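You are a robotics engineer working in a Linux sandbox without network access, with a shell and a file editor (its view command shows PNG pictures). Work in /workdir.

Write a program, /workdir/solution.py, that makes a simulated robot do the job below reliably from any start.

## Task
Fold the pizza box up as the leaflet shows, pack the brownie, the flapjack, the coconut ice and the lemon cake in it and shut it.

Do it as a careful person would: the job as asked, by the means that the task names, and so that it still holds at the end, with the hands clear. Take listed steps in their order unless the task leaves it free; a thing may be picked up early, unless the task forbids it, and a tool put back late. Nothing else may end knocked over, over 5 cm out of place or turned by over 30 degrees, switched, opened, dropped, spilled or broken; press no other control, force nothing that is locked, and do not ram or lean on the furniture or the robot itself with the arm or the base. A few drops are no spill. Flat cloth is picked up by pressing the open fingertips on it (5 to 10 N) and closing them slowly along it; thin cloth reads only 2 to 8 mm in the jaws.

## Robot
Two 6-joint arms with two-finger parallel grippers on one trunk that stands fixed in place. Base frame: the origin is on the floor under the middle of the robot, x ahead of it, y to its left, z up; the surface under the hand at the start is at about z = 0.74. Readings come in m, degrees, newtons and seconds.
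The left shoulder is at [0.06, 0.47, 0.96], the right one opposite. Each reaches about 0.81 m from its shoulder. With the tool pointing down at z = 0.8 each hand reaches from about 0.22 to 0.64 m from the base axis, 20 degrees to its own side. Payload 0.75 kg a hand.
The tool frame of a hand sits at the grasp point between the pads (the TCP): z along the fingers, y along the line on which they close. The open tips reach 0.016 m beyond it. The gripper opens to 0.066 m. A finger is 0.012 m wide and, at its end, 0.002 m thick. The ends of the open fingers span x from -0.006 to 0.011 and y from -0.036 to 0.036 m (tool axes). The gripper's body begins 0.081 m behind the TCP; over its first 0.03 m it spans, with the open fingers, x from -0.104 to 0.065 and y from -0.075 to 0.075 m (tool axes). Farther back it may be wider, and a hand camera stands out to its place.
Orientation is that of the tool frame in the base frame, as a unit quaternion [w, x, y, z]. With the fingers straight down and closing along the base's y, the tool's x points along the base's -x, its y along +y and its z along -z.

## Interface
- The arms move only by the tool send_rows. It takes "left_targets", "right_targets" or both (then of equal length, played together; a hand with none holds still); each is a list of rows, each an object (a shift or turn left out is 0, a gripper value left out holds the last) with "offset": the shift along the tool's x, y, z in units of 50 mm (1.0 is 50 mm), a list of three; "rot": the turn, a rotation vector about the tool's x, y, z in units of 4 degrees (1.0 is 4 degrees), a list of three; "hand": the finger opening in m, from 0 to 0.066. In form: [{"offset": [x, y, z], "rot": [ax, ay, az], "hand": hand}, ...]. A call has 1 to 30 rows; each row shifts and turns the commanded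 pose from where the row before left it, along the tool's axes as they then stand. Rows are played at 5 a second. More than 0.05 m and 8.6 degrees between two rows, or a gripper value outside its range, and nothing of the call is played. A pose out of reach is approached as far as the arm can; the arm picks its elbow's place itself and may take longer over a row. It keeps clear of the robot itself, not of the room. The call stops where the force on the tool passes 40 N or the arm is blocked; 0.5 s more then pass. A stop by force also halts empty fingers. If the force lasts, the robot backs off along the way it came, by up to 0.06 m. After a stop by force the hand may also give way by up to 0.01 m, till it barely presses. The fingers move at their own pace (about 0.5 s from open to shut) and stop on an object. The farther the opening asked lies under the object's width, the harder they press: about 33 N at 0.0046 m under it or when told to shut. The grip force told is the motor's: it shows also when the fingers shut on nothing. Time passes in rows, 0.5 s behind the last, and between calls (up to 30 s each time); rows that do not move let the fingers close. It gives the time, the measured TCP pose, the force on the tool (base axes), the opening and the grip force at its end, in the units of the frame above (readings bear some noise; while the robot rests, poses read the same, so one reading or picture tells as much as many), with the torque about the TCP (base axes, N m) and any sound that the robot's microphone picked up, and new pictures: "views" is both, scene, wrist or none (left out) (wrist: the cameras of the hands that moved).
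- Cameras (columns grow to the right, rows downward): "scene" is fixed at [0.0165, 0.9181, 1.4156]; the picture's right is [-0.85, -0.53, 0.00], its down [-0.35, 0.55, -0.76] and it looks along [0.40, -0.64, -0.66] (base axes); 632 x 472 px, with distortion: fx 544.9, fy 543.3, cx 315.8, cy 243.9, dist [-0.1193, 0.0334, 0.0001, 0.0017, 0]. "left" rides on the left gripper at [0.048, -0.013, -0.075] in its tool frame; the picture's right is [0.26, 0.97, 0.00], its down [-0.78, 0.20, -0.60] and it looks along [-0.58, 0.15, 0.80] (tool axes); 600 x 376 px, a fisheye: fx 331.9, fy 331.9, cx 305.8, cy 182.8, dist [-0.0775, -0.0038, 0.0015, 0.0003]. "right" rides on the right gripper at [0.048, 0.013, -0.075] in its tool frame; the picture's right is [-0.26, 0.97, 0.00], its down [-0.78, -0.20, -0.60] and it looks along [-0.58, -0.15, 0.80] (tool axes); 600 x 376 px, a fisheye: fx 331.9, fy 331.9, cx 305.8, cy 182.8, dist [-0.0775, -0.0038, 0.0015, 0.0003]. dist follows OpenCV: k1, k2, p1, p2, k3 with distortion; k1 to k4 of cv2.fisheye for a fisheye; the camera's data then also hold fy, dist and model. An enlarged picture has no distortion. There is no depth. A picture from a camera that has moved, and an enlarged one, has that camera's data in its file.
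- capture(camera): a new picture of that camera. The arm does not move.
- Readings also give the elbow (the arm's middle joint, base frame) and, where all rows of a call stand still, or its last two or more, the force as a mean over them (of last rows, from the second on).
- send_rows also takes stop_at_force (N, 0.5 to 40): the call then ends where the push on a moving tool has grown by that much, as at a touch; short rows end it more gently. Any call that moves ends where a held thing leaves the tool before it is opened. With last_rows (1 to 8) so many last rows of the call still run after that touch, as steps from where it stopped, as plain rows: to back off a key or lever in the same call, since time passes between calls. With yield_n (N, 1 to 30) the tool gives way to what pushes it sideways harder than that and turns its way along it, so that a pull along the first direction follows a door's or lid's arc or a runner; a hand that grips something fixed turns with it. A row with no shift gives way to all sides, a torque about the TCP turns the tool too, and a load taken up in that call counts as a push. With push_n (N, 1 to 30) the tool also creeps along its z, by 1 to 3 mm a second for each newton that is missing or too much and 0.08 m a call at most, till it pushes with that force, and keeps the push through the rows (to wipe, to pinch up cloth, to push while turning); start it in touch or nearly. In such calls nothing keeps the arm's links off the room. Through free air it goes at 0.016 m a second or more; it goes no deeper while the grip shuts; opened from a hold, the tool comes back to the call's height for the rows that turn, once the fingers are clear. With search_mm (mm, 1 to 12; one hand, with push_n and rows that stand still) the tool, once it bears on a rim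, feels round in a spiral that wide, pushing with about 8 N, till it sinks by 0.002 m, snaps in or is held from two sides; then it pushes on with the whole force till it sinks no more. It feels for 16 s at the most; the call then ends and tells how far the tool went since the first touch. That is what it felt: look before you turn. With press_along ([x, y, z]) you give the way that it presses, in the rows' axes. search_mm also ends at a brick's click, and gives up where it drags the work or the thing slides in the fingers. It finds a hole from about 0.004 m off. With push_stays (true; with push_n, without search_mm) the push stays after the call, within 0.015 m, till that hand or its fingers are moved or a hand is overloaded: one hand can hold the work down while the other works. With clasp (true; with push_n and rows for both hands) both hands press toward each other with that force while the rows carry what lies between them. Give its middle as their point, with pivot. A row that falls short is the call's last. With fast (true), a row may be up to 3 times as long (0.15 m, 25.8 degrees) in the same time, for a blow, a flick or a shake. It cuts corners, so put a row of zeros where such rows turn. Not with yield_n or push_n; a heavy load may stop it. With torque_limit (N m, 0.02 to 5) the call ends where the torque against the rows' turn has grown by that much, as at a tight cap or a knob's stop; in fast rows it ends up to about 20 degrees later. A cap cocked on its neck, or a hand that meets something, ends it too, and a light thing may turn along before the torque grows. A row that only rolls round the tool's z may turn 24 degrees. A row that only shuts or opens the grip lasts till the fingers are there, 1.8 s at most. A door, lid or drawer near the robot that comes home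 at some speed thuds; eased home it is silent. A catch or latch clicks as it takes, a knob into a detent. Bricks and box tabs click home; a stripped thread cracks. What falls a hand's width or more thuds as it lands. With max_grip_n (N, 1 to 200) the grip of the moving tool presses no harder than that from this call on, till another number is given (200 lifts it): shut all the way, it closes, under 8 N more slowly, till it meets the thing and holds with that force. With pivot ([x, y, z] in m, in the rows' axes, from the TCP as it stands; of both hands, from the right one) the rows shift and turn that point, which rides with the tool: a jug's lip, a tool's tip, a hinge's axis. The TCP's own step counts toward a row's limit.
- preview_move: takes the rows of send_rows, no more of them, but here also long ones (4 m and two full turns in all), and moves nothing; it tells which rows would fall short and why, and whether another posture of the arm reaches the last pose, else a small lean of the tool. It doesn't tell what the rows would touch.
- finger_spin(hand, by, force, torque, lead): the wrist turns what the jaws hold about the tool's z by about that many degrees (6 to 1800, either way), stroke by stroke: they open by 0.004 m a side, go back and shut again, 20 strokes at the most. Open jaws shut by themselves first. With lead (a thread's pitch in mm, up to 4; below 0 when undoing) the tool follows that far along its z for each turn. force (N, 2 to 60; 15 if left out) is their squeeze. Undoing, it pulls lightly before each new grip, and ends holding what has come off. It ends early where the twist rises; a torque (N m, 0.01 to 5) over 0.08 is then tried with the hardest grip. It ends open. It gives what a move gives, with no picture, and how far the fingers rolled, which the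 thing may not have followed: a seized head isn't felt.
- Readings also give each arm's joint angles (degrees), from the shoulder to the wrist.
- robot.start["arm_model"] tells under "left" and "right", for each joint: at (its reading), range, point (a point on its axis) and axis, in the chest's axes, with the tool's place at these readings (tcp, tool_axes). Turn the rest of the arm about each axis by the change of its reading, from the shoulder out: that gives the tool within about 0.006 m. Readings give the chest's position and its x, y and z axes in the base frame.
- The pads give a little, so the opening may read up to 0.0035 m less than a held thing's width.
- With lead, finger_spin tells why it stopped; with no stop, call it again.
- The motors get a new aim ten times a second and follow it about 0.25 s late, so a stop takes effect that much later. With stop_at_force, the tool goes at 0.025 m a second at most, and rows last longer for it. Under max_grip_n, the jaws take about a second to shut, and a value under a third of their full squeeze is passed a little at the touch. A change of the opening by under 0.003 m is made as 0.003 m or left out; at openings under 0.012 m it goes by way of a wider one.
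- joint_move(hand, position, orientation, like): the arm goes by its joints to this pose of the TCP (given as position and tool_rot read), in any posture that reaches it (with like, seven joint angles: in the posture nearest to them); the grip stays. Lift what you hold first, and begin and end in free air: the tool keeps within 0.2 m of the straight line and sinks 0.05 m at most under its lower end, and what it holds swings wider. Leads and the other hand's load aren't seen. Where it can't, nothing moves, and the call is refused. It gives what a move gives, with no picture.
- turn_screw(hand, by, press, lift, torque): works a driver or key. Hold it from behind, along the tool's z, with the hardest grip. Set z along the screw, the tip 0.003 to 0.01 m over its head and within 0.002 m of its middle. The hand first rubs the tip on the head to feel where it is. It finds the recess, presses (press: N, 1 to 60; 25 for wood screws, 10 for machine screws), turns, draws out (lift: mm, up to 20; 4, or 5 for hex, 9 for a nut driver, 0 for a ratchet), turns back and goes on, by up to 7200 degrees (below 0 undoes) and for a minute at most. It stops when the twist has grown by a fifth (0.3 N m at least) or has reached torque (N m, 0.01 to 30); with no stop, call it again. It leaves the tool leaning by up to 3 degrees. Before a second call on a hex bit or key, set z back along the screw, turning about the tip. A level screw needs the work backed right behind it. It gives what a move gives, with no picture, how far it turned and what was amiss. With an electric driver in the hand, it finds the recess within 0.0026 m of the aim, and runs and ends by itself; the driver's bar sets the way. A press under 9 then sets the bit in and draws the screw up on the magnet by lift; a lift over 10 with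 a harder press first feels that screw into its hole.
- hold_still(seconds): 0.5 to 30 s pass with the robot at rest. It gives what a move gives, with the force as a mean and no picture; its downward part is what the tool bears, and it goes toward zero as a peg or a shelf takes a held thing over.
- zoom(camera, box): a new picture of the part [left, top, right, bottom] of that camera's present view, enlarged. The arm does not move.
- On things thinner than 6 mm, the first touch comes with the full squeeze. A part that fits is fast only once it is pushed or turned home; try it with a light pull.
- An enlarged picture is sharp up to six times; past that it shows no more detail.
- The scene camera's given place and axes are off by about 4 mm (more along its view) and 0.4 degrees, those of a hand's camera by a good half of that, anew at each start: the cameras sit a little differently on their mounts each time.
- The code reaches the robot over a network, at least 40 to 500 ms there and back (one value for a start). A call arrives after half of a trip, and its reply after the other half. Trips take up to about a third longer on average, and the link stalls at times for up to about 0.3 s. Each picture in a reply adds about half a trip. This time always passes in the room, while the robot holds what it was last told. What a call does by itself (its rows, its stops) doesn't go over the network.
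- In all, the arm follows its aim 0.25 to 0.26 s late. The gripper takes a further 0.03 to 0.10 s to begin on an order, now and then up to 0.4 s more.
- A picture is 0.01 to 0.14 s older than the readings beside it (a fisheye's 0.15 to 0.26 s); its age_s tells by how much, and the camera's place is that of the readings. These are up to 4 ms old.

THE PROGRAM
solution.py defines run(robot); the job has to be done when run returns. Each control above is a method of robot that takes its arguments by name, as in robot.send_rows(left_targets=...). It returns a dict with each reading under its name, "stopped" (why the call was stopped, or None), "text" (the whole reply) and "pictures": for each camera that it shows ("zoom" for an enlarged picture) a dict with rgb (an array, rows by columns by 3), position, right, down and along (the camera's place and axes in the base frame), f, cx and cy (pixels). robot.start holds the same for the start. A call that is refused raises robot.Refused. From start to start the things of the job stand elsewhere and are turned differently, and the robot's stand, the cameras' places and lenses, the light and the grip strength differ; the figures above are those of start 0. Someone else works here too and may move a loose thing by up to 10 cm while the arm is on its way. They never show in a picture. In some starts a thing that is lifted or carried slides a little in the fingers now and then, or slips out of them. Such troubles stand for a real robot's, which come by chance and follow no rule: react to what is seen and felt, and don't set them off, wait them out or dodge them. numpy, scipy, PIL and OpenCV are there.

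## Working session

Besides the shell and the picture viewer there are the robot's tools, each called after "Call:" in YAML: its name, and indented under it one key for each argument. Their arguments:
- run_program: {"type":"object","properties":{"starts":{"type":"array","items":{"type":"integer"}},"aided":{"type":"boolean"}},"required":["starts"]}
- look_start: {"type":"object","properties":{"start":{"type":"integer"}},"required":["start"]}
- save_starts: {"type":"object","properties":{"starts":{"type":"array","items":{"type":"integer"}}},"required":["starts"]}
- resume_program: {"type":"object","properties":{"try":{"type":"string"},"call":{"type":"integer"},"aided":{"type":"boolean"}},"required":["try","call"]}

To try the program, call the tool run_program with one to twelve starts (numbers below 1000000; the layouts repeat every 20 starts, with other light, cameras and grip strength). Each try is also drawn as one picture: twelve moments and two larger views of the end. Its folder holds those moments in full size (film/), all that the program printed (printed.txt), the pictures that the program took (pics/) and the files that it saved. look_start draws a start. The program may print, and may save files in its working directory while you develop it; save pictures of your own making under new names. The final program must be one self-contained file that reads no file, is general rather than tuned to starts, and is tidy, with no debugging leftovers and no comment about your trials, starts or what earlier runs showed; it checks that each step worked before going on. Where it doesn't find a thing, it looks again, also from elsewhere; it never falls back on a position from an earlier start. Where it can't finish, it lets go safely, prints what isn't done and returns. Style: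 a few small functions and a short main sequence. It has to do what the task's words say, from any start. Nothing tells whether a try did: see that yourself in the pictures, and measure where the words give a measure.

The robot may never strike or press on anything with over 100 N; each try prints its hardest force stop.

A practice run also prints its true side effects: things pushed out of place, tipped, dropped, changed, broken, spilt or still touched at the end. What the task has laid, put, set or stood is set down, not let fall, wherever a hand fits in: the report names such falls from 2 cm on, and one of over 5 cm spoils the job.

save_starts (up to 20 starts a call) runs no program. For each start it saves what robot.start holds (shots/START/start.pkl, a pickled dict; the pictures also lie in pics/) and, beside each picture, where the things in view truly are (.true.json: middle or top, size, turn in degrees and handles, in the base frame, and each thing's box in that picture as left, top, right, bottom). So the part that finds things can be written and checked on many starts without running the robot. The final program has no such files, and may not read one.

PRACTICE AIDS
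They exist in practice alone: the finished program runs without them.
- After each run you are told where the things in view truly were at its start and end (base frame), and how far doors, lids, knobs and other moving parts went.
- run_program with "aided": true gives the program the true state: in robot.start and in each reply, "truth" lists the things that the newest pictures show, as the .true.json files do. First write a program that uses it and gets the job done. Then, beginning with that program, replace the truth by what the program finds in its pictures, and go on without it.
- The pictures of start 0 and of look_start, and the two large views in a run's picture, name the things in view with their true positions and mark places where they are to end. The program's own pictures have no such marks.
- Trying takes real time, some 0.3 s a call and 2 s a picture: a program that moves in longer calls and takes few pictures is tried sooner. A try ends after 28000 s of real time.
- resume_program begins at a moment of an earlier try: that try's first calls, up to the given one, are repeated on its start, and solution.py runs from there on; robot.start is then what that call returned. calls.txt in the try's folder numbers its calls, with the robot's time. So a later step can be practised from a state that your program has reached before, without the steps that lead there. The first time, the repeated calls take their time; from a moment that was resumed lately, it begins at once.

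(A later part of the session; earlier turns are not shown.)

```bash
cd /workdir; cat mk.sh; wc -l dev/*.py; cat dev/main.py; cat dev/e1.py; cat dev/dbg.py
```

```text
#!/bin/bash
# mk.sh [extra dev files]: the program, plus e.g. "dbg e1"
cd /workdir; out=""; for f in arm see cake cal room ops lid pack main "$@"; do out="$out dev/$f.py"; done; cat $out > solution.py; python3 -m py_compile solution.py; date
  285 dev/arm.py
   43 dev/cake.py
   67 dev/cal.py
  145 dev/dbg.py
    1 dev/e1.py
   19 dev/e_id.py
    7 dev/e_loc.py
   16 dev/e_run.py
   37 dev/e_s1.py
  116 dev/lid.py
   33 dev/main.py
  347 dev/ops.py
  118 dev/pack.py
  181 dev/room.py
  228 dev/see.py
 1643 total
# ------------------------------------------------------------------ the job
def fold_ears(bench):
    for name in EARS:
        fold_ear(bench, name, *(163, 20) if 'back' in name else (142, 3))


def fold_front(bench):
    crease(bench, 'inner', 80, 170, 10)
    crease(bench, 'front', 44, 94, 15)


def fold_lid(bench):
    crease(bench, 'far wing', 81, 160)
    crease(bench, 'near wing', 81, 160)
    crease(bench, 'flap', 50, 110)


def pack(bench):
    for name in SLOTS:
        pack_cake(bench, name)


STEPS = (survey, fold_sides, fold_ears, fold_front, lock_front, fold_lid, raise_lid, pack, shut_lid)


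def run(robot):
    bench = Bench(robot)
    try:
        for step in STEPS:
            step(bench)
    except (Trouble, robot.Refused) as trouble:
        print(f'Not done: {trouble}')
    bench.withdraw()
UPTO = 'shut_lid'

import pickle, time, os, glob, traceback
np.set_printoptions(suppress=True, linewidth=200, precision=1)
LOG = open('log.txt', 'w')
START = int(re.findall(r'start(\d+)', os.getcwd())[0])
TRUE = {'left side': 'near side', 'right side': 'far side', 'left front ear': 'near front ear', 'right front ear': 'far front ear', 'left back ear': 'near back ear',
        'right back ear': 'far back ear', 'front wall': 'front', 'wall top': 'top', 'inner wall': 'inner', 'back wall': 'back', 'lid': 'lid', 'left lid wing': 'near wing',
        'right lid wing': 'far wing', 'lid flap': 'flap'}
SHORT = {'near side': 'NS', 'far side': 'FS', 'near front ear': 'nf', 'far front ear': 'ff', 'near back ear': 'nb', 'far back ear': 'fb', 'front': 'F', 'top': 'T', 'inner': 'I',
         'back': 'B', 'lid': 'lid', 'near wing': 'nw', 'far wing': 'fw', 'flap': 'fl', 'floor': ''}
KNOWN, SHOWN, LAST, CALLS, VERBOSE, CLOCK = {}, {}, {}, [0], [True], [0]
def log(*a): print(*a, file=LOG, flush=True)
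def truth(reply):
    T = {t['name'].replace('pizza box ', ''): t for t in reply.get('truth', [])}
    for k in ('brownie', 'flapjack', 'coconut ice', 'lemon cake', 'square cake slab'):
        if k in T and k in LAST and norm(np.subtract(T[k]['centre'], LAST[k]['centre'])) > 0.012 and T[k]['centre'][2] < 0.765: log('  MOVED', k, LAST[k]['centre'], T[k]['centre'], T[k]['yaw'], T[k]['tilt'])
    LAST.update(T)
    KNOWN.update({TRUE[k]: t['now'] for k, t in T.items() if k in TRUE and 'now' in t})
    return T
def true_box():
    b = LAST.get('pizza box')
    return b and Box([b['centre'][0] * 1000, b['centre'][1] * 1000, b['yaw']], {**dict.fromkeys(NAMES, 0.0), **KNOWN})
def angles(reply):
    T = truth(reply); s = ''
    for k, v in KNOWN.items():
        if abs(v - SHOWN.get(k, 0)) > 1.5: s += f' {SHORT[k]}={v:.0f}'; SHOWN[k] = v
    if 'pizza box' in T:
        b = T['pizza box']; t = f' [{b["centre"][0]*1000:.0f},{b["centre"][1]*1000:.0f},{b["yaw"]:.0f}' + (f' tilt{b["tilt"]}]' if b['tilt'] else ']')
        if t != SHOWN.get('box'): s += t; SHOWN['box'] = t
    return s
def ints(v): return ','.join(f'{round(x)}' for x in v)
def trace(h):
    (p, R), (g, G) = h.pose(), h.goal(); r = h.reply
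    words = [l[:100] for l in r['text'].split('\n') if any(w in l for w in ('sound', 'heard', 'click', 'thud', 'clear of'))]
    log(f'{h.name[0]}#{CALLS[0]} @{ints(g)} e{ints(p - g)} F{ints(h.force)} M{ints(100 * np.array(r[h.name + "_moment"])[:2])} a{ints(10 * rotvec(R @ G.T)[:2])} g{h.gap:.1f}/{h.squeeze:.0f}{angles(r)}', *words)
class Counted:
    def __init__(s, robot): s.robot, s.start, s.Refused = robot, robot.start, robot.Refused
    def __getattr__(s, k):
        f = getattr(s.robot, k)
        def call(**o):
            CALLS[0] += 1
            try: r = f(**o)
            except s.Refused as e: log('  REFUSED', k, str(e)[:200]); raise
            truth(r); CLOCK[0] = r.get('t', CLOCK[0])
            if r.get('stopped'): log('  STOP', CALLS[0], r['stopped'][:90])
            if 'out of reach' in r.get('text', ''): log('  REACH', CALLS[0], [l[60:260] for l in r['text'].split('\n') if 'reach' in l])
            if 'heard' in r.get('text', ''): log('  HEARD', CALLS[0], [l[:80] for l in r['text'].split('\n') if 'heard' in l])
            return r
        return call
def wrap(owner, name):
    """Decorator: f(original, *args) replaces owner.name."""
    def deco(f):
        if owner is None: old = globals()[name]; globals()[name] = lambda *a, **k: f(old, *a, **k)
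        else: old = getattr(owner, name); setattr(owner, name, lambda *a, **k: f(old, *a, **k))
    return deco
@wrap(Hand, 'play')
def _(old, self, steps, **o):
    try: return old(self, steps, **o)
    except Stopped as e: log('  STOPPED', e); raise
    finally:
        trace(self); DATA.append((self.name, self.sent, self.q, self.force, self.moment, self.gap, self.load))
        if len(DATA) % 20 == 0: pickle.dump(DATA, open('data.pkl', 'wb'))
@wrap(Hand, 'look')
def _(old, self):
    v = old(self); v.call = CALLS[0]
    pickle.dump(dict(picture=v.picture, name=self.name, q=v.q, mount=self.mount, offsets=self.offsets, mount_error=self.mount_error, gains=self.gains, t=self.reply['t'], gap=self.gap,
                     truth=dict(LAST), known=dict(KNOWN), box=BENCH and BENCH[0].box and vars(BENCH[0].box)), open(f'view{CALLS[0]:04d}.pkl', 'wb'))
    return v
@wrap(View, 'follow')
def _(old, self, box, *a):
    ok, t = old(self, box, *a), true_box()
    folds = ' '.join(f'{SHORT[k]}={t.folds[k]:.0f}' + (f'({box.folds[k] - t.folds[k]:+.0f})' if abs(box.folds[k] - t.folds[k]) > 3.5 else '') for k in NAMES if abs(t.folds[k]) > 1 or abs(box.folds[k]) > 1) if t else \
        ' '.join(f'{SHORT[k]}={box.folds[k]:.0f}' for k in box.doubts)
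    log('  seen' if ok else '  UNSEEN', self.call, f'[{ints((t or box).place)}] e{ints(box.place - (t or box).place)}', 'n' + ints(self.agreement(box)), folds)
    return ok
@wrap(Straddle, 'leave')
def _(old, self): log('  reached', round(self.reached), 'from', round(self.rest)); old(self)
@wrap(Straddle, 'share')
def _(old, self):
    s = old(self)
    if s != SHOWN.get('share'): log('  share', round(s, 1)); SHOWN['share'] = s
    return s
@wrap(Straddle, 'pull')
def _(old, self, d): log('  carry pull'); old(self, d)
@wrap(Bench, 'carry')
def _(old, self, way, place): log('  carry', ints(place)); old(self, way, place)
@wrap(Bench, 'prepare')
def _(old, self, options, *a):
    key = old(self, options, *a); here = self.box.place[None]
    log('  room', round(self.rooms(options(), here).max()), round(self.box_room(here)[0]), str([getattr(k, 'name', k) for k in key]).replace(' ', '') if key else ''); return key
@wrap(None, 'crease')
def _(old, bench, name, *a): log('--', name); old(bench, name, *a)
@wrap(None, 'adjust')
def _(old, hands, box, sightings):
    m = old(hands, box, sightings); ADJ[:] = [s[-1] for s in sightings], m; return m
@wrap(None, 'calibrate')
def _(old, hands):
    try: box, views = old(hands)
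    finally: log('  cal', ints(ADJ[0]), ints(ADJ[1]), hands[0].offsets, hands[1].offsets)
    if true_box(): log('  cal place', box.place - true_box().place)
    return box, views
@wrap(None, 'spot')
def _(old, bench, hand, name):
    ok, t, c = old(bench, hand, name), LAST.get(name), bench.cakes[name]
    log('  cake', name[:4], 'seen' if ok else 'UNSEEN', CALLS[0], ints(c), 'e' + ints([*(c[:2] - 1000 * np.array(t['centre'][:2])), (c[3] - t['yaw'] + 45) % 90 - 45]) if t else ''); return ok
@wrap(None, 'find_cakes')
def _(old, views):
    cakes, m = old(views); log('  cakes', round(m, 2), *[ints(c[:2] - 1000 * np.array(LAST[n]['centre'][:2])) for n, c in cakes.items() if n in LAST]); return cakes, m
@wrap(None, 'fold_ear')
def _(old, bench, name, *a): log('--', name); old(bench, name, *a)
ADJ, BENCH, DATA = [], [], []
def snap(robot, cam='scene'): robot.capture(camera=cam)
def save(name, bench):
    """Checkpoint for resume_program."""
    state = dict(hands=[{k: v for k, v in vars(h).items() if k not in ('robot', 'reply', 'other')} for h in (bench.left, bench.right)], known=KNOWN, last=LAST, calls=CALLS[0],
                 box=vars(bench.box), table=vars(bench.table), cakes=bench.cakes)
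    pickle.dump(state, open(f'ck_{name}.pkl', 'wb')); log('CKPT', name, CALLS[0], f't{CLOCK[0]:.0f}')
def made(cls, d):
    o = cls.__new__(cls); vars(o).update(d); return o
def load(robot, file):
    s = pickle.load(open(file, 'rb'))
    left, right = (made(Hand, {**d, 'robot': robot, 'reply': robot.start}) for d in s['hands'])
    left.other, right.other = right, left
    KNOWN.update(s['known']); LAST.update(s['last']); CALLS[0] = s['calls']
    return made(Bench, dict(robot=robot, left=left, right=right, box=made(Box, s['box']), table=made(Table, s['table']), cakes=s['cakes']))
def run(robot):
    robot, names = Counted(robot), [f.__name__ for f in STEPS]
    truth(robot.start)
    if robot.start['t'] > 0:
        tag = open('/workdir/dev/resume.txt').read().split()
        bench, names = load(robot, glob.glob(f'/workdir/runs/{tag[0]}_start{START}/ck_{tag[1]}.pkl')[0]), tag[2:] or names[names.index(tag[1]) + 1:]
    else:
        bench, names = Bench(robot), names[:names.index(UPTO) + 1]
    BENCH.append(bench)
    while names:
        name = names.pop(0)
        try:
            log('---', name)
            globals()[name](bench)
            save(name, bench)
        except Exception as e:
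            log('TROUBLE', repr(e), '' if isinstance(e, Trouble) else traceback.format_exc())
            bench.withdraw()
            names = ['fold_lid'] * ('fold_lid' in names and name != 'survey')
    bench.withdraw()
```

```bash
cd /workdir; cat dev/ops.py
```

```text
# ------------------------------------------------------------------ creasing a panel with one hand
WIDTH = {'side': 51.5, 'wing': 44.4, 'flap': 42.5, 'inner': 55.4, 'front': 58.5}
LEEWAY = {'side': 55, 'wing': 30}
EARS = ('near back ear', 'far back ear', 'near front ear', 'far front ear')


def springback(angle):
    """The angle at which a crease rests after it has been folded to `angle`."""
    return max(0, 0.58 * (angle - 12))


class Straddle:
    """A hand astride a crease: one fingertip, `inside` from it, pins the card while the other works the panel."""

    def __init__(self, hand, box, name, shift, twist):
        _, (u, v), outward, _ = PANELS['top' if name == 'inner' else name]
        self.hand, self.crease, self.out = hand, box.at(u, v + shift, 3), box.axes() @ vec(cos(outward), sin(outward), 0)
        self.upright, self.twist = tool(box.place[2] - (90 if outward % 180 == 0 else 0)), twist
        self.width, self.rest = WIDTH[name.split()[-1]], max(0, box.folds[name])
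        self.rolled, self.reached = name == 'front', self.rest
        self.detour = 10 * self.out * (self.rolled and self.rest < 15)
        self.inside = min(40, 62 - self.width * cos(self.rest) - 0.06 * self.rest)
        self.force, self.wanted, self.extra = 0 * Z, 18 * Z, Z - self.out
        self.lean, self.lag, self.borne = 0, 0, 1

    def way(self):
        """The hand's course through a pass, under a usual load."""
        course = ((-4, OPEN, 0), (12, 60, 4), (20, 58, 4), (28, 54, 4), (36, 46, 4), (45, 20, 4))
        return [(*self.at(lean, gap)[:3], push(-26 * Z - drag * self.out)) for lean, gap, drag in course]

    def at(self, lean, gap, opening=None, z=0):
        """The waypoint at a lean toward the card's middle. A sideways twist keeps the wrist from straightening."""
        twist, lean = self.twist * np.clip(lean - 16, 0, 18), lean + self.lag
        n = self.out * cos(lean) + Z * sin(lean)
        anchor = self.crease - self.inside * self.out + (z + 6 * abs(sin(twist))) * Z
        return (anchor + n * gap / 2, rot(n, twist) @ rot(np.cross(self.out, Z), lean) @ self.upright,
                gap if opening is None else opening, push(self.force, n * gap * (0.5 - self.borne)))

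    def slid(self):
        """How far the pinning fingertip has gone inward, with the card or over it."""
        p, R = self.hand.pose()
        return (self.crease - p + R[:, 1] * np.sign(R[:, 1] @ self.out) * self.hand.gap / 2) @ self.out - self.inside

    def step(self, press, drag, lean, gap, opening, squeeze):
        """Go to a lean, pressing down and dragging inward, with corrections for how the last step ended."""
        hand, slid, n = self.hand, self.slid(), self.hand.pose()[1][:, 1]
        wanted = press * Z + max(0, min(drag, 0.36 * hand.force[2]) - 0.3 * max(0, slid - 4)) * self.out
        self.extra = np.clip(self.extra + (0.3, 0.3, 0.5) * (self.wanted - hand.force), (-7, -7, -9), (7, 7, 11))
        self.wanted, self.force = wanted, -wanted - self.extra
        self.lag = np.clip(self.lag + 0.5 * (self.lean - np.degrees(np.arctan(n[2] / (n @ self.out)))), -4, 4) * (lean > 5)
        self.lean = lean
        return hand.move(self.at(lean, gap, opening, np.clip(slid, 0, 12) * sin(lean)), step=8, max_grip_n=squeeze)

    def share(self):
        """The part of the press that the pinning fingertip bears."""
        hand = self.hand
        turning = 1000 * hand.moment @ np.cross(Z, self.out) + TIP[2] * hand.force @ self.out
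        return 0.5 + turning / (hand.gap * max(hand.force[2], 5))

    def land(self):
        """Set the pinning fingertip on the card and the other beyond the panel's edge."""
        self.hand.travel(*self.at(0, OPEN, z=110)[:3])
        self.lean, self.borne = (-2.8, 0.8) if self.rest < 4 else (-2, 1)
        p, *rest = self.at(self.lean, OPEN, z=self.width * sin(self.rest) + 8)
        self.hand.move(*[(p + self.detour + z * Z, *rest) for z in (55, 0) if self.detour.any()], (p, *rest))
        self.hand.settle(2.5)
        way, self.force = self.at(self.lean, OPEN), -14 * Z
        self.hand.move(way, self.at(self.lean, OPEN), step=15)

    def level(self, press, drag, opening):
        """Bring the press up to strength, with a little of it on the outer fingertip so that it is down on the table."""
        for _ in range(6):
            self.step(press, drag, self.lean, self.hand.gap, opening, 5)
            error = 0.8 - self.share()
            if abs(error) < 0.13 and self.hand.force[2] > press - 2.5:
                return
            self.borne += 0.5 * np.clip(error, -0.5, 0.5)

    def rise(self, lean):
        """The panel's angle less the hand's lean, while the panel's edge stays where it met the finger."""
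        return np.degrees(np.arcsin(min(0.75, sin(self.rest) + self.inside / self.width * sin(lean))))

    def span(self, lean):
        return self.inside * cos(lean) + self.width * cos(self.rise(lean))

    def least(self, angle, lean):
        """The fingers' gap at which the panel stands at `angle`."""
        if angle - lean < 86:
            return self.inside * cos(lean) + self.width * cos(angle + 4 - lean)
        return self.inside * sin(angle) / sin(angle - lean)

    def angle(self):
        """How far the panel is folded, going by the fingers' gap."""
        angles = np.arange(self.lean, 175.0)
        return np.interp(-self.hand.gap, [-self.least(angle, self.lean) for angle in angles], angles)

    def pinched(self, angle, vigour):
        """Lean over with the panel's edge between the fingers; tells whether the edge stayed with them."""
        hand, firm = self.hand, np.interp(self.rest + 5 * self.rolled, (3, 4, 9), (1, 0.5, 0))
        for lean in (self.lean + 0.7, 0, 2, 6, 10, 14, 19, 25, 31) if firm > 0.7 else (2, 8, 15, 22, 29, 36, 41, 45):
            hold = firm * vigour * np.interp(lean, (-3, 0, 2, 6, 19, 31), (0.25, 0.5, 0.8, 1, 1, 0.8))
            squeeze = 7.5 - lean / 10 + 11 * hold
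            gap, least = hand.gap + self.span(lean) - self.span(self.lean), self.least(angle, lean) if lean > 9 else 0
            held = self.step(22 + 8.5 * firm, max(min(4, lean / 4), 11 * hold), lean,
                             max(least, gap - 0.5), max(least - 1, gap - 3 - squeeze / 4), squeeze)
            if not held or self.rise(lean) < 22 and hand.gap < gap - 2.5 - squeeze / 8 and lean > 2:
                return False
            self.reached = lean + self.rise(lean) + 2 if self.rise(lean) < 22 else self.angle()
            if self.reached > angle - 4 or lean > 25 and self.inside + self.slid() < 5:
                return False
        return firm < 0.7

    def fold(self, angle, vigour):
        """Pinch the panel's edge, lean the hand and close it, till the panel is at `angle` or goes no farther."""
        hand, least = self.hand, self.least(angle, 45)
        self.land()
        if self.rest < 4:
            self.level(24, 0, OPEN)
        self.step(24 if self.rest < 4 else 20, 0, self.lean, 62, 60, 5)
        hand.grip(54, 5)
        if self.rest < 4:
            self.level(30, 2, 54)
            self.borne += 0.15
        if not self.pinched(angle, vigour):
            return
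        while self.reached < angle - 4 and self.rise(45) > 31:
            gap = hand.gap
            self.step(24, 4, 45, max(least, gap - 5), max(least - 2, gap - 7), 5 if gap > 0.75 * self.inside else 14)
            self.reached = self.angle()
            if hand.gap > gap - 1 or self.inside + self.slid() < 5:
                return

    def pull(self, distance):
        """Draw the box outward with the pinning fingertip, which catches in the crease of the half-raised panel."""
        self.land()
        self.force = 4 * self.out - 10 * Z
        start = self.at(6, OPEN)
        self.crease = self.crease + (distance + self.inside) * self.out
        self.hand.move(start, self.at(6, OPEN), step=8)
        self.force = 0 * Z
        self.hand.move(self.at(6, OPEN, z=4), self.at(6, OPEN, z=100))

    def leave(self):
        """Let the panel spring back while the card is still pinned, then lift off."""
        hand = self.hand
        self.force, self.lag, gap = -10 * Z, 0, hand.gap
        hand.move(self.at(self.lean, gap, hand.opening))
        hand.move(self.at(self.lean, gap + 3), self.at(self.lean / 2, OPEN, max(gap + 3, OPEN - 12)), self.at(1, OPEN),
                  step=12, max_grip_n=200)
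        self.force = 0 * Z
        p, *rest = self.at(1, OPEN, z=4)
        hand.move((p, *rest), *[(p - 8 * self.rolled * self.out + z * Z, *rest) for z in (10, 100)])


def straddles(bench, name):
    leeway = LEEWAY.get(name.split()[-1], 0)
    return {(shift, twist): [(bench.left, Straddle(bench.left, bench.box, name, shift, twist).way())]
            for shift in (0, -leeway, leeway) for twist in (0, 1, -1)}


def crease(bench, name, enough, angle, dwell=0):
    """Fold a panel over to `angle`, pass by pass, till it rests at `enough` degrees or more."""
    box, (_, (u, v), outward, _) = bench.box, PANELS[name]
    viewpoint = lambda out: (u + out * cos(outward), v + out * sin(outward), -90 * (outward % 180 == 0))
    vigours = cycle((1, 1, 1.25, 0.85))

    def done():
        if 0 < box.folds[name] < 22:
            bench.look_over(*viewpoint(-110))
        if box.folds[name] > 55:
            bench.inspect(*viewpoint(-80))
        if box.folds[name] < 60:
            bench.inspect(*viewpoint(10))
        return box.folds[name] >= enough

    def step():
        straddle = Straddle(bench.left, box, name, *bench.prepare(lambda: straddles(bench, name), *viewpoint(10)))
        places = box.place + np.outer((0, 45), straddle.out)
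        here, farther = bench.rooms(straddles(bench, name), places).max(0)
        if straddle.rest > 8 and here < min(0, farther - 5) and bench.box_room(places)[1] > -5:
            straddle.pull(45)
            box.place = places[1]
            return
        try:
            straddle.fold(angle, next(vigours))
        except Stopped:
            bench.stops += 1
        rest = max(straddle.rest, springback(straddle.reached))
        box.expect(name, rest, 3 + 0.35 * (rest - straddle.rest))
        box.doubts.update({ear: 7 for ear in EARS if PANELS[ear][0] == name and straddle.reached > 100})
        if name == 'front' and straddle.reached > 75:
            box.expect('inner', 74, 3)
        if dwell and straddle.reached > angle - 25:
            bench.robot.hold_still(seconds=dwell)
        straddle.leave()

    bench.persist(f'the {name} panel is not folded', done, step, 12)


def fold_sides(bench):
    room = lambda name: min(ENOUGH, bench.room(straddles(bench, name)))
    for name in sorted(('far side', 'near side'), key=room, reverse=True):
        crease(bench, name, 75, 139, 15)


# ------------------------------------------------------------------ the ears and the front
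def pin_way(box, u, v, z):
    """The shut fingertips coming down on the box, their broad way across it."""
    return [(box.at(u, v, z + height), tool(box.place[2], 28, box.place[2] - 90), 0, FREE) for height in (45, 8, 1)]


def pin(hand, way, newtons):
    hand.travel(*way[0][:3])
    hand.move(way[1])
    hand.settle(2)
    hand.move(way[2], (*way[2][:3], push(-newtons * Z)))


def unpin(hand):
    p, R = hand.goal()
    hand.move((p, R, None, FREE), (p + 15 * Z, R, None, FREE), (p - 90 * R[:, 2], R, None, FREE))


def ear_point(box, name, fold, side=90, opening=0, rise=0):
    """The left hand on an ear's faces, with the ear and its side folded that far."""
    su, sv = np.sign(PANELS[name][1])
    bent, turn = Box(box.place, {**box.folds, PANELS[name][0]: side, name: fold}), box.place[2] + su * sv * fold
    return bent.point(name, su * 121, sv * 135) + rise * Z, tool(turn - 90 * su * sv, 12, turn + 90), opening, FREE


def fold_ear(bench, name, angle, dwell):
    """Turn an ear in to `angle` with the left hand, while the right one pins the card."""
    box, left, (su, sv) = bench.box, bench.left, np.sign(PANELS[name][1])
    viewpoint, rest = (-45 * su, 95 * sv, 90 * su - 90), springback(angle) + 4
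    pinning = lambda: pin_way(box, -62 * su * (sv < 0), -184, 3)
    turning = lambda first, last: [ear_point(box, name, fold) for fold in np.linspace(first, last, 9)]

    def done():
        bench.inspect(*viewpoint)
        return box.folds[name] > rest - 14

    def step():
        bench.prepare(lambda: {0: [(bench.right, pinning()), (left, [ear_point(box, name, 0, 78, 36), *turning(0, angle)])]}, *viewpoint)
        start, side = box.folds[name], box.folds[PANELS[name][0]]
        left.travel(*ear_point(box, name, start, side, 36, 45)[:3])
        pin(bench.right, pinning(), 15)
        left.move(ear_point(box, name, start, side, 36))
        left.settle()
        left.grip(0, 20)
        box.expect(name, rest, 12)
        left.move(*turning(start, angle))
        bench.robot.hold_still(seconds=dwell)
        left.move(*turning(angle, rest + 8))
        left.move(ear_point(box, name, rest, 85, 26), ear_point(box, name, rest, 85, 26, 45), max_grip_n=200)
        unpin(bench.right)

    bench.persist(f'the {name} is not folded in', done, step, 4)


def roll_point(box, tip, gap, lean, press=0, drag=0, shift=0):
    """The left hand across the front wall: one fingertip at `tip` (v, z), the other outside and lower by the lean."""
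    R = rot(box.axes() @ X, lean) @ tool(box.place[2], np.interp(gap, (11, 30), (11, 0)), box.place[2])
    return box.at(36, tip[0] + shift, tip[1]) - R[:, 1] * gap / 2, R, gap, push(box.axes() @ vec(0, drag, -press))


def roll_over(hand, box):
    """With the front wall half up, push the inner wall down over the ears and pinch the two walls together.

    The inner wall first drags the ears in; they spring back under it as the hand eases off."""
    at = lambda *values: roll_point(box, *values)
    _, v, z = (box.point('inner', 0, -184) - box.at(0, 0)) @ box.axes()
    hand.travel(*at((v - 2, 108), 54, 0)[:3])
    hand.move(at((v - 2, max(z, 64) + 8), 54, 4), at((min(v + 8, -74), max(z, 66) - 6), 54, 10), at((-74, 60), 52, 16, 4), step=12)
    hand.move(at((-62, 55), 42, 18, 8, 1), at((-54, 53), 41, 18, 10, 1), step=6, max_grip_n=14)
    for shift in (0, 5, 10, 15):
        hand.move(at((-55, 64), 41, 20, 1, 0, shift), at((-55, 64), 41, 20, 1, 0, shift), step=4)
        hand.move(at((-55, 52), 40, 18, 4, 0, shift), at((-58, 43), 36, 14, 6, 2, shift), at((-64, 36), 30, 10, 6, 2, shift), step=4)
        if hand.pose()[0][2] < hand.goal()[0][2] + 4:
            break
    else:
        return False
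    hand.move(at((-74, 28), 20, 5, 7, 1, shift), at((-82, 20), 11, 0, 5, 0, shift), step=5)
    hand.grip(0, 20)
    hand.move((*at((-83, 19), 10, 0, 0, 0, shift)[:2], None, push(-6 * Z)))
    hand.grip(0, 8)
    return 6.5 < hand.gap < 17


def press_way(box):
    """The right hand's shut fingertips coming down on the front wall's top."""
    R = tool(box.place[2] + 90, 22, box.place[2] + 175)
    return [(box.at(-58, v, z) - back * R[:, 2], R, 0, push(-newtons * Z))
            for v, z, back, newtons in ((-220, 80, 40, 0), (-84, 110, 40, 0), (-84, 66, 0, 0), (-84, 56, 0, 34))]


def press_top(hand, box):
    """Press on the front wall's top, harder and harder, till the tabs click into their slots."""
    hand.travel(*press_way(box)[0][:3])
    hand.move(press_way(box)[1])
    hand.look().follow(box, 0, 0)
    away, above, near, on = press_way(box)
    hand.move(near)
    hand.settle(1.5)
    clicked = False
    with suppress(Stopped):
        for newtons in (8, 16, 22, 26, 30, 33, 36):
            hand.move((*on[:3], push(-newtons * Z)))
            if clicked := 'click' in hand.reply['text']:
                break
    hand.move(near, above, away)
    return clicked


def expect_front(box, front, top, inner, sides, ears, doubt):
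    for name, fold in (('front', front), ('top', top), ('inner', inner)):
        box.expect(name, fold, doubt)
    for side in ('near', 'far'):
        box.expect(f'{side} side', sides, doubt / 2)
        box.expect(f'{side} front ear', ears, doubt / 2)


def lock_front(bench):
    box, left, viewpoint = bench.box, bench.left, (-90, -40, 0)
    rolling = lambda: [roll_point(box, *values) for values in (((-100, 90), 54, 4), ((-74, 60), 52, 16), ((-82, 19), 11, 0))]

    def done():
        bench.inspect(*viewpoint)
        return box.folds['front'] > 80 and box.folds['top'] > 70

    def step():
        bench.prepare(lambda: {0: [(bench.right, press_way(box)), (left, rolling())]}, *viewpoint)
        locked = False
        try:
            if roll_over(left, box):
                expect_front(box, 90, 59, 120, 88, 90, 0)
                locked = press_top(bench.right, box)
        finally:
            expect_front(box, *(90, 79, 100, 89, 90, 0) if locked else (52, 15, 80, 82, 82, 6))
        box.doubts['front'] = 12
        p, R = left.goal()
        left.grip(30 if locked else OPEN, 200)
        left.go(p + 95 * Z, R)

    bench.persist('the inner wall is not locked', done, step, 5)
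    box.folds['front'] = 90
```

```bash
cd /workdir; cat dev/room.py; cat dev/lid.py
```

```text
# ------------------------------------------------------------------ finding room
CELL = 5.0
XS, YS = np.arange(60, 860, CELL), np.arange(-520, 920, CELL)
CELLS = np.stack(np.meshgrid(XS, YS, [0.0], indexing='ij'), -1)[:, :, 0]
PLACES = np.mgrid[240:481:10, 20:441:14, -32:33:8].reshape(3, -1).T.astype(float)
HANDY_PLACE = vec(370, 160, 0)
ENOUGH, AMPLE = 7, 20


class Table:
    """Where the slab lies, where the table's near edge is, and how far back it is clear at each y."""

    def __init__(self, views, box, cakes):
        bare = box.covers(box.at(0, 0, 1e5), CELLS.reshape(-1, 3)).reshape(CELLS.shape[:2])
        for view in views:
            bare |= (view.sample(view.warmth, view.project(CELLS), 0) < -0.055) & (norm(CELLS - view.eye) < 3 * view.eye[2])
        bare = ndimage.binary_closing(bare, iterations=2)
        slab = ~bare & (np.min([norm(CELLS[..., :2] - cake[:2]) for cake in cakes], 0) < 90)
        run = np.zeros(bare.shape)
        for i in range(len(XS)):
            run[i] = (run[i - 1] + CELL) * (bare[i] | slab[i])
        rows = run.max(0) > 200
        ends = XS[run.argmax(0)]
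        self.near = np.percentile((ends - run.max(0))[rows], 30) + CELL
        self.far = ndimage.minimum_filter1d(np.interp(YS, YS[rows], ends[rows]), 5)
        self.slab = CELL * (ndimage.distance_transform_edt(~slab) - ndimage.distance_transform_edt(slab))

    def off_slab(self, points):
        cells = np.array([points[..., 0] - XS[0], points[..., 1] - YS[0]]) / CELL
        return ndimage.map_coordinates(self.slab, cells[..., None], order=1, mode='nearest')[..., 0]

    def clearance(self, points):
        """How far the points are from the leaflet and the other things at the back, and from the slab."""
        x, y, z = np.moveaxis(points, -1, 0)
        return np.minimum(np.interp(y, YS, self.far) + LEAFLET_SLOPE * z - x, np.maximum(self.off_slab(points), z - 30))


def off_platform(points):
    """How far the points are from the platform that the arms stand on."""
    return np.maximum(points[..., 0] - 178, np.maximum(points[..., 2] - 100, 20 - points[..., 2]))


class Bench:
    """The two hands, the box, the cakes and the table, as far as they are known."""

    def __init__(self, robot):
        self.robot, self.left, self.right = robot, Hand(robot, 'left'), Hand(robot, 'right')
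        self.left.other, self.right.other = self.right, self.left
        self.box = self.cakes = self.table = None
        self.stops = 0

    def moved(self, points, places):
        """Where the points would be if they went with the box to each of the places."""
        turns = rot(Z, places[:, 2] - self.box.place[2])
        return (points - self.box.at(0, 0)) @ turns.transpose(0, 2, 1) + (places * (1, 1, 0))[:, None]

    def box_room(self, places):
        points = self.moved(self.box.edges(Z)[0][::5], places)
        corners = self.moved(np.array([self.box.at(-86.5, v) for v in (-90, 90)]), places)
        return np.minimum(np.minimum(self.table.clearance(points), off_platform(points) + 10).min(1),
                          corners[..., 0].min(1) - self.table.near) + 5

    def hand_room(self, hand, way, places):
        """The least room that the hand has along the way, in mm, with a degree of a joint's range as 1.5 mm."""
        q, room, turns = NEUTRAL, np.inf, rot(Z, places[:, 2] - self.box.place[2])
        for p, R, gap, load in [(vec(*way[0][0][:2], max(110, way[0][0][2])), *way[0][1:3], FREE), *way]:
            shape = np.r_[[0 * X, Y * gap / 2, -Y * gap / 2], hull(gap)]
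            points, joints = self.moved(p + shape @ R.T, places), posture(hand.side, p, R)
            q = posture(hand.side, points[:, 0], turns @ R, q)
            true, read = (kinematics(hand.side, joints + k * (hand.give(joints, load)[0] - hand.offsets)) for k in (0, 1))
            drift = read[0] - true[0] + shape @ (read[1] - true[1]).T
            room = np.minimum(room, np.min([
                1.5 * slack(q - hand.offsets), self.table.clearance(points[:, 3:]).min(1),
                off_platform(points[:, 3:] + drift[3:]).min(1), off_platform(points[:, 3:]).min(1) + 4,
                points[:, :3, 0].min(1) - self.table.near + 100 * (p[2] > 12)], 0))
        return room

    def rooms(self, options, places):
        """The room for each option, a list of (hand, way), at each place; the earlier options are preferred."""
        return np.array([np.minimum(AMPLE, np.min([self.hand_room(*part, places) for part in option], 0)) - 0.5 * i
                         for i, option in enumerate(options.values())])

    def room(self, options):
        return self.rooms(options, self.box.place[None]).max()

    def choose(self, options):
        return list(options)[self.rooms(options, self.box.place[None]).argmax()]

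    def look_over(self, u, v, turn=-90):
        """Look at the box from above the point (u, v), or at the same part of it from as near as the left hand can go."""
        self.right.park()
        self.left.height = max(110, self.box.top() + 35)
        p, yaw = self.box.at(u, v, max(125, self.left.height)), self.box.place[2] + turn
        target = p + 70 * vec(cos(yaw), sin(yaw), 0)
        poses = [(spot, tool(atan(*(target - spot)[1::-1]) + swerve), OPEN, FREE)
                 for spot in np.linspace(p, vec(310, 280, p[2] + 40), 7) for swerve in (0, 30, -30)]
        self.left.travel(*poses[self.choose({i: [(self.left, [pose])] for i, pose in enumerate(poses)})][:3])
        return self.left.look().follow(self.box)

    def inspect(self, u, v, turn=-90):
        """See how the box lies; if it is not where it was, search for it from higher up."""
        for du, dv, y, yaw in ((0, 0, 0, 0), (-40, 40, 100, -90), (40, 70, -60, 40), (0, -50, 160, -30)):
            if self.look_over(u + du, v + dv, turn):
                return
            self.left.travel(vec(290, max(160, self.box.place[1] + 70 + y), max(240, self.left.height)), tool(yaw), OPEN)
            self.box.doubts = {name: max(doubt, 10) for name, doubt in self.box.doubts.items()}
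            self.left.look().follow(self.box, 130, 45)
        raise Trouble('the box is not to be seen clearly')

    def handles(self):
        """The ways to take the box by a standing side, which may lean in as long as its ears are straight."""
        box = self.box
        return {(name, turn, lean): [(self.left, [(Box(box.place, {**box.folds, name: box.folds[name] + lean}).point(name, u, 0),
                                                   tool(box.place[2] + turn, lean, box.place[2] + 90 + 90 * np.sign(u)), 34, FREE)])]
                for lean in (0, 20) for name, u in (('near side', -115), ('far side', 115)) for turn in (-90, 90)
                if box.folds[name] > 50 and not (lean and box.folds[f'{name[:-5]} back ear'] > 20)}

    def carry(self, way, place):
        """Slide the box to a new place by the side that `way` leads to."""
        hand, box, (p, R, opening, _) = self.left, self.box, way[0]
        hand.travel(p + 50 * Z, R, opening)
        hand.go(p, R)
        hand.grip(0, 28)
        places = np.linspace(box.place, place, 5)[1:]
        hand.move(*[(point[0], rot(Z, yaw - box.place[2]) @ R, None, FREE)
                    for point, yaw in zip(self.moved(p[None], places), places[:, 2])], step=20)
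        box.place = place.copy()
        hand.grip(22, 200)
        hand.go(hand.goal()[0] + 50 * Z)

    def arrange(self, options):
        """Slide the box to a better place if none of the options has room where it is; tells whether it was moved."""
        room = lambda places: np.minimum(self.rooms(options, places).max(0), self.box_room(places))
        here, handles = self.box.place[None], self.handles()
        if room(here)[0] >= ENOUGH - 4 + 5 * self.stops or not handles:
            return False
        path = [here + t * (PLACES - here) for t in (0.25, 0.5, 0.75, 1)]
        clear = np.min([self.box_room(places) for places in path], 0) > min(ENOUGH, self.box_room(here)[0] - 3)
        reach = np.minimum(self.rooms(handles, here), np.min([self.rooms(handles, places) for places in path], 0))
        worth = np.where(clear & (reach.max(0) > 0), room(PLACES), -np.inf)
        best = np.argmax(worth - 0.025 * norm((PLACES - HANDY_PLACE) * (1, 1, 4)))
        if worth[best] < room(here)[0] + 4:
            return False
        handle = list(handles)[reach[:, best].argmax()]
        self.carry(handles[handle][0][1], PLACES[best])
        if self.box.folds[handle[0]] < 80:
            self.box.expect(handle[0], self.box.folds[handle[0]] + 4, 4)
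        return True

    def prepare(self, options, *viewpoint):
        """Bring the box to where one of options() has room, and return the key of the option to use."""
        for _ in range(2):
            if not self.arrange(options()):
                break
            self.inspect(*viewpoint)
        return self.choose(options())

    def withdraw(self):
        """Let go with both hands and park them, whichever can go first."""
        self.right.retreat()
        self.left.retreat()
        for hand in (self.right, self.left, self.right):
            with suppress(Stopped):
                hand.park()

    def persist(self, what, done, step, tries):
        """Repeat a step till done() sees that it has worked; after a stop the hands draw back first."""
        self.stops = 0
        for tries_left in range(tries, -1, -1):
            try:
                if done():
                    self.box.doubts.clear()
                    return
                if tries_left:
                    step()
            except Stopped:
                self.stops += 1
                self.withdraw()
        raise Trouble(what)


# ------------------------------------------------------------------ the lid
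def swung(box, angle, flap=None):
    """The box with its lid swung up and over by `angle`: first the back wall stands up, then the lid comes down."""
    return Box(box.place, {**box.folds, 'back': min(angle, 90), 'lid': max(angle - 90, 0), 'flap': flap or box.folds['flap']})


def astride(box, tip, lean, gap, which, opening, load=FREE):
    """The waypoint that has the finger toward the lid (which = 1) or the front (-1) at `tip`, leaning toward the lid."""
    R = tool(box.place[2], lean, box.place[2] + 90)
    return tip - which * R[:, 1] * gap / 2, R, opening, load


def lift_point(box, angle, depth=26, opening=0, pull=0):
    """The hand on the flap's faces, with the lid lifted to `angle`."""
    flap = box.folds['flap']
    tip = swung(box, angle, min(flap, 126 - angle)).point('flap', 0, 316 + depth)
    return astride(box, tip, max(-36, 90 - flap - angle), 0, 0, opening, push(pull * box.axes() @ vec(0, cos(angle), sin(angle))))


def raise_lid(bench):
    """Lift the lid by its flap, with the box pinned, so that the back wall's crease holds it off the table."""
    box, left = bench.box, bench.left
    ways = lambda: [(bench.right, pin_way(box, -86.5, -50, 53)), (left, [lift_point(box, angle) for angle in (0, 30, 60, 85, 106)])]

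    def done():
        bench.inspect(0, 230)
        return box.folds['back'] + box.folds['lid'] > 27

    def step():
        bench.prepare(lambda: {0: ways()}, 0, 230)
        start = box.folds['back']
        left.travel(*lift_point(box, start, 110, 34)[:3])
        pin(bench.right, pin_way(box, -86.5, -50, 53), 16)
        left.move(lift_point(box, start, 26, 34))
        left.grip(0, 20)
        box.expect('back', 38, 12)
        box.expect('lid', 0, 4)
        for angle in np.linspace(start, 106, 12)[1:]:
            left.move(lift_point(box, angle, pull=3), step=25)
        bench.robot.hold_still(seconds=10)
        left.move(*[lift_point(box, angle) for angle in (95, 80, 65, 52)], step=25)
        left.grip(40, 200)
        left.move(lift_point(box, 52, 90, 40))
        unpin(bench.right)

    bench.persist('the lid is not raised', done, step, 3)


def push_way(box, angles):
    """The left hand's shut fingertips on the lid's outer face, sliding toward its crease as it comes down."""
    return [astride(box, swung(box, angle).point('lid', 0, 143 + np.interp(angle, (130, 155), (146, 75)), 0), 33, 4, -1, 0)
            for angle in angles]


def backstop_way(box):
    """From the lid round to behind the back wall."""
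    return [(box.at(0, v, z), tool(box.place[2], 28, box.place[2] + 90), 0, FREE) for v, z in ((40, 100), (120, 80), (115, 32), (95, 32))]


def tuck_point(box, angle, reach, depth, z=0, newtons=0):
    """The right hand with one fingertip on the lid and the other `reach` from its crease, `depth` below its top."""
    gap = min(OPEN, depth / sin(205 - angle))
    tip = swung(box, angle).point('lid', 0, 143 + reach - gap * cos(205 - angle), 0) + z * Z
    return astride(box, tip, -25, gap, 1, gap, push(box.axes() @ vec(0, newtons, 0)))


def push_lid(hand, box):
    """Swing the lid over from behind till its flap hangs just before the front wall."""
    start = np.clip(box.folds['back'] + box.folds['lid'] - 25, 20, 120)
    way = push_way(box, (*np.arange(start, 131, 10), 140, 148, 155, 159))
    hand.travel(way[0][0] + box.axes() @ vec(0, 75, 0), way[0][1], 0)
    hand.move(*way, step=14)
    for name, fold in (('back', 90), ('lid', 70)):
        box.expect(name, fold, 5)


def tuck(hand, other, box):
    """Take the lid over, bend its flap in behind the front wall with the other hand as a backstop, and press it shut."""
    at = lambda *values: tuck_point(box, *values)
    hand.travel(*at(161, 212, 30, 60)[:3], height=160)
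    hand.look().follow(box, 0, 0)
    hand.move(at(161, 212, 30, 45), at(161, 212, 30, 6))
    hand.settle(1.5)
    hand.move(at(161, 202, 30, 2), at(161, 186, 30, 0, 1), step=5, max_grip_n=12)
    other.move(*backstop_way(box)[:-1])
    other.move(backstop_way(box)[-1], step=8)
    for values in ((161, 178, 31, 0, 1), (161, 170, 32, 0, 1), (161, 165, 32, 0, 1.5), (164, 165, 32, 0, 1.5),
                   (167, 165, 31, 0, 1.5), (170, 165, 30, 0, 1.5)):
        hand.move(at(*values), step=4)
    for values in ((170, 178, 28), (171, 190, 24), (174, 205, 20), (178, 210, 20), (180, 210, 20), (182, 210, 20)):
        hand.move(at(*values), step=5)
    hand.robot.hold_still(seconds=5)
    hand.move(at(180, 210, 20, 10), at(180, 210, 20, 100))
    other.go(other.goal()[0] + box.axes() @ vec(0, 40, 80))


def shut_lid(bench):
    box = bench.box
    ways = lambda: [(bench.left, push_way(box, (20, 60, 100, 130, 159)) + backstop_way(box)),
                    (bench.right, [tuck_point(box, 161, 212, 30, 60), tuck_point(box, 161, 165, 32), tuck_point(box, 180, 210, 20)])]

    def done():
        bench.inspect(0, 40, 0)
        return box.folds['back'] + box.folds['lid'] > 175

    def step():
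        bench.prepare(lambda: {0: ways()}, 0, 40, 0)
        push_lid(bench.left, box)
        tuck(bench.right, bench.left, box)
        box.expect('lid', 90, 25)
        box.expect('flap', 90, 15)
        bench.left.height = 290

    bench.persist('the lid is not shut', done, step, 3)
```

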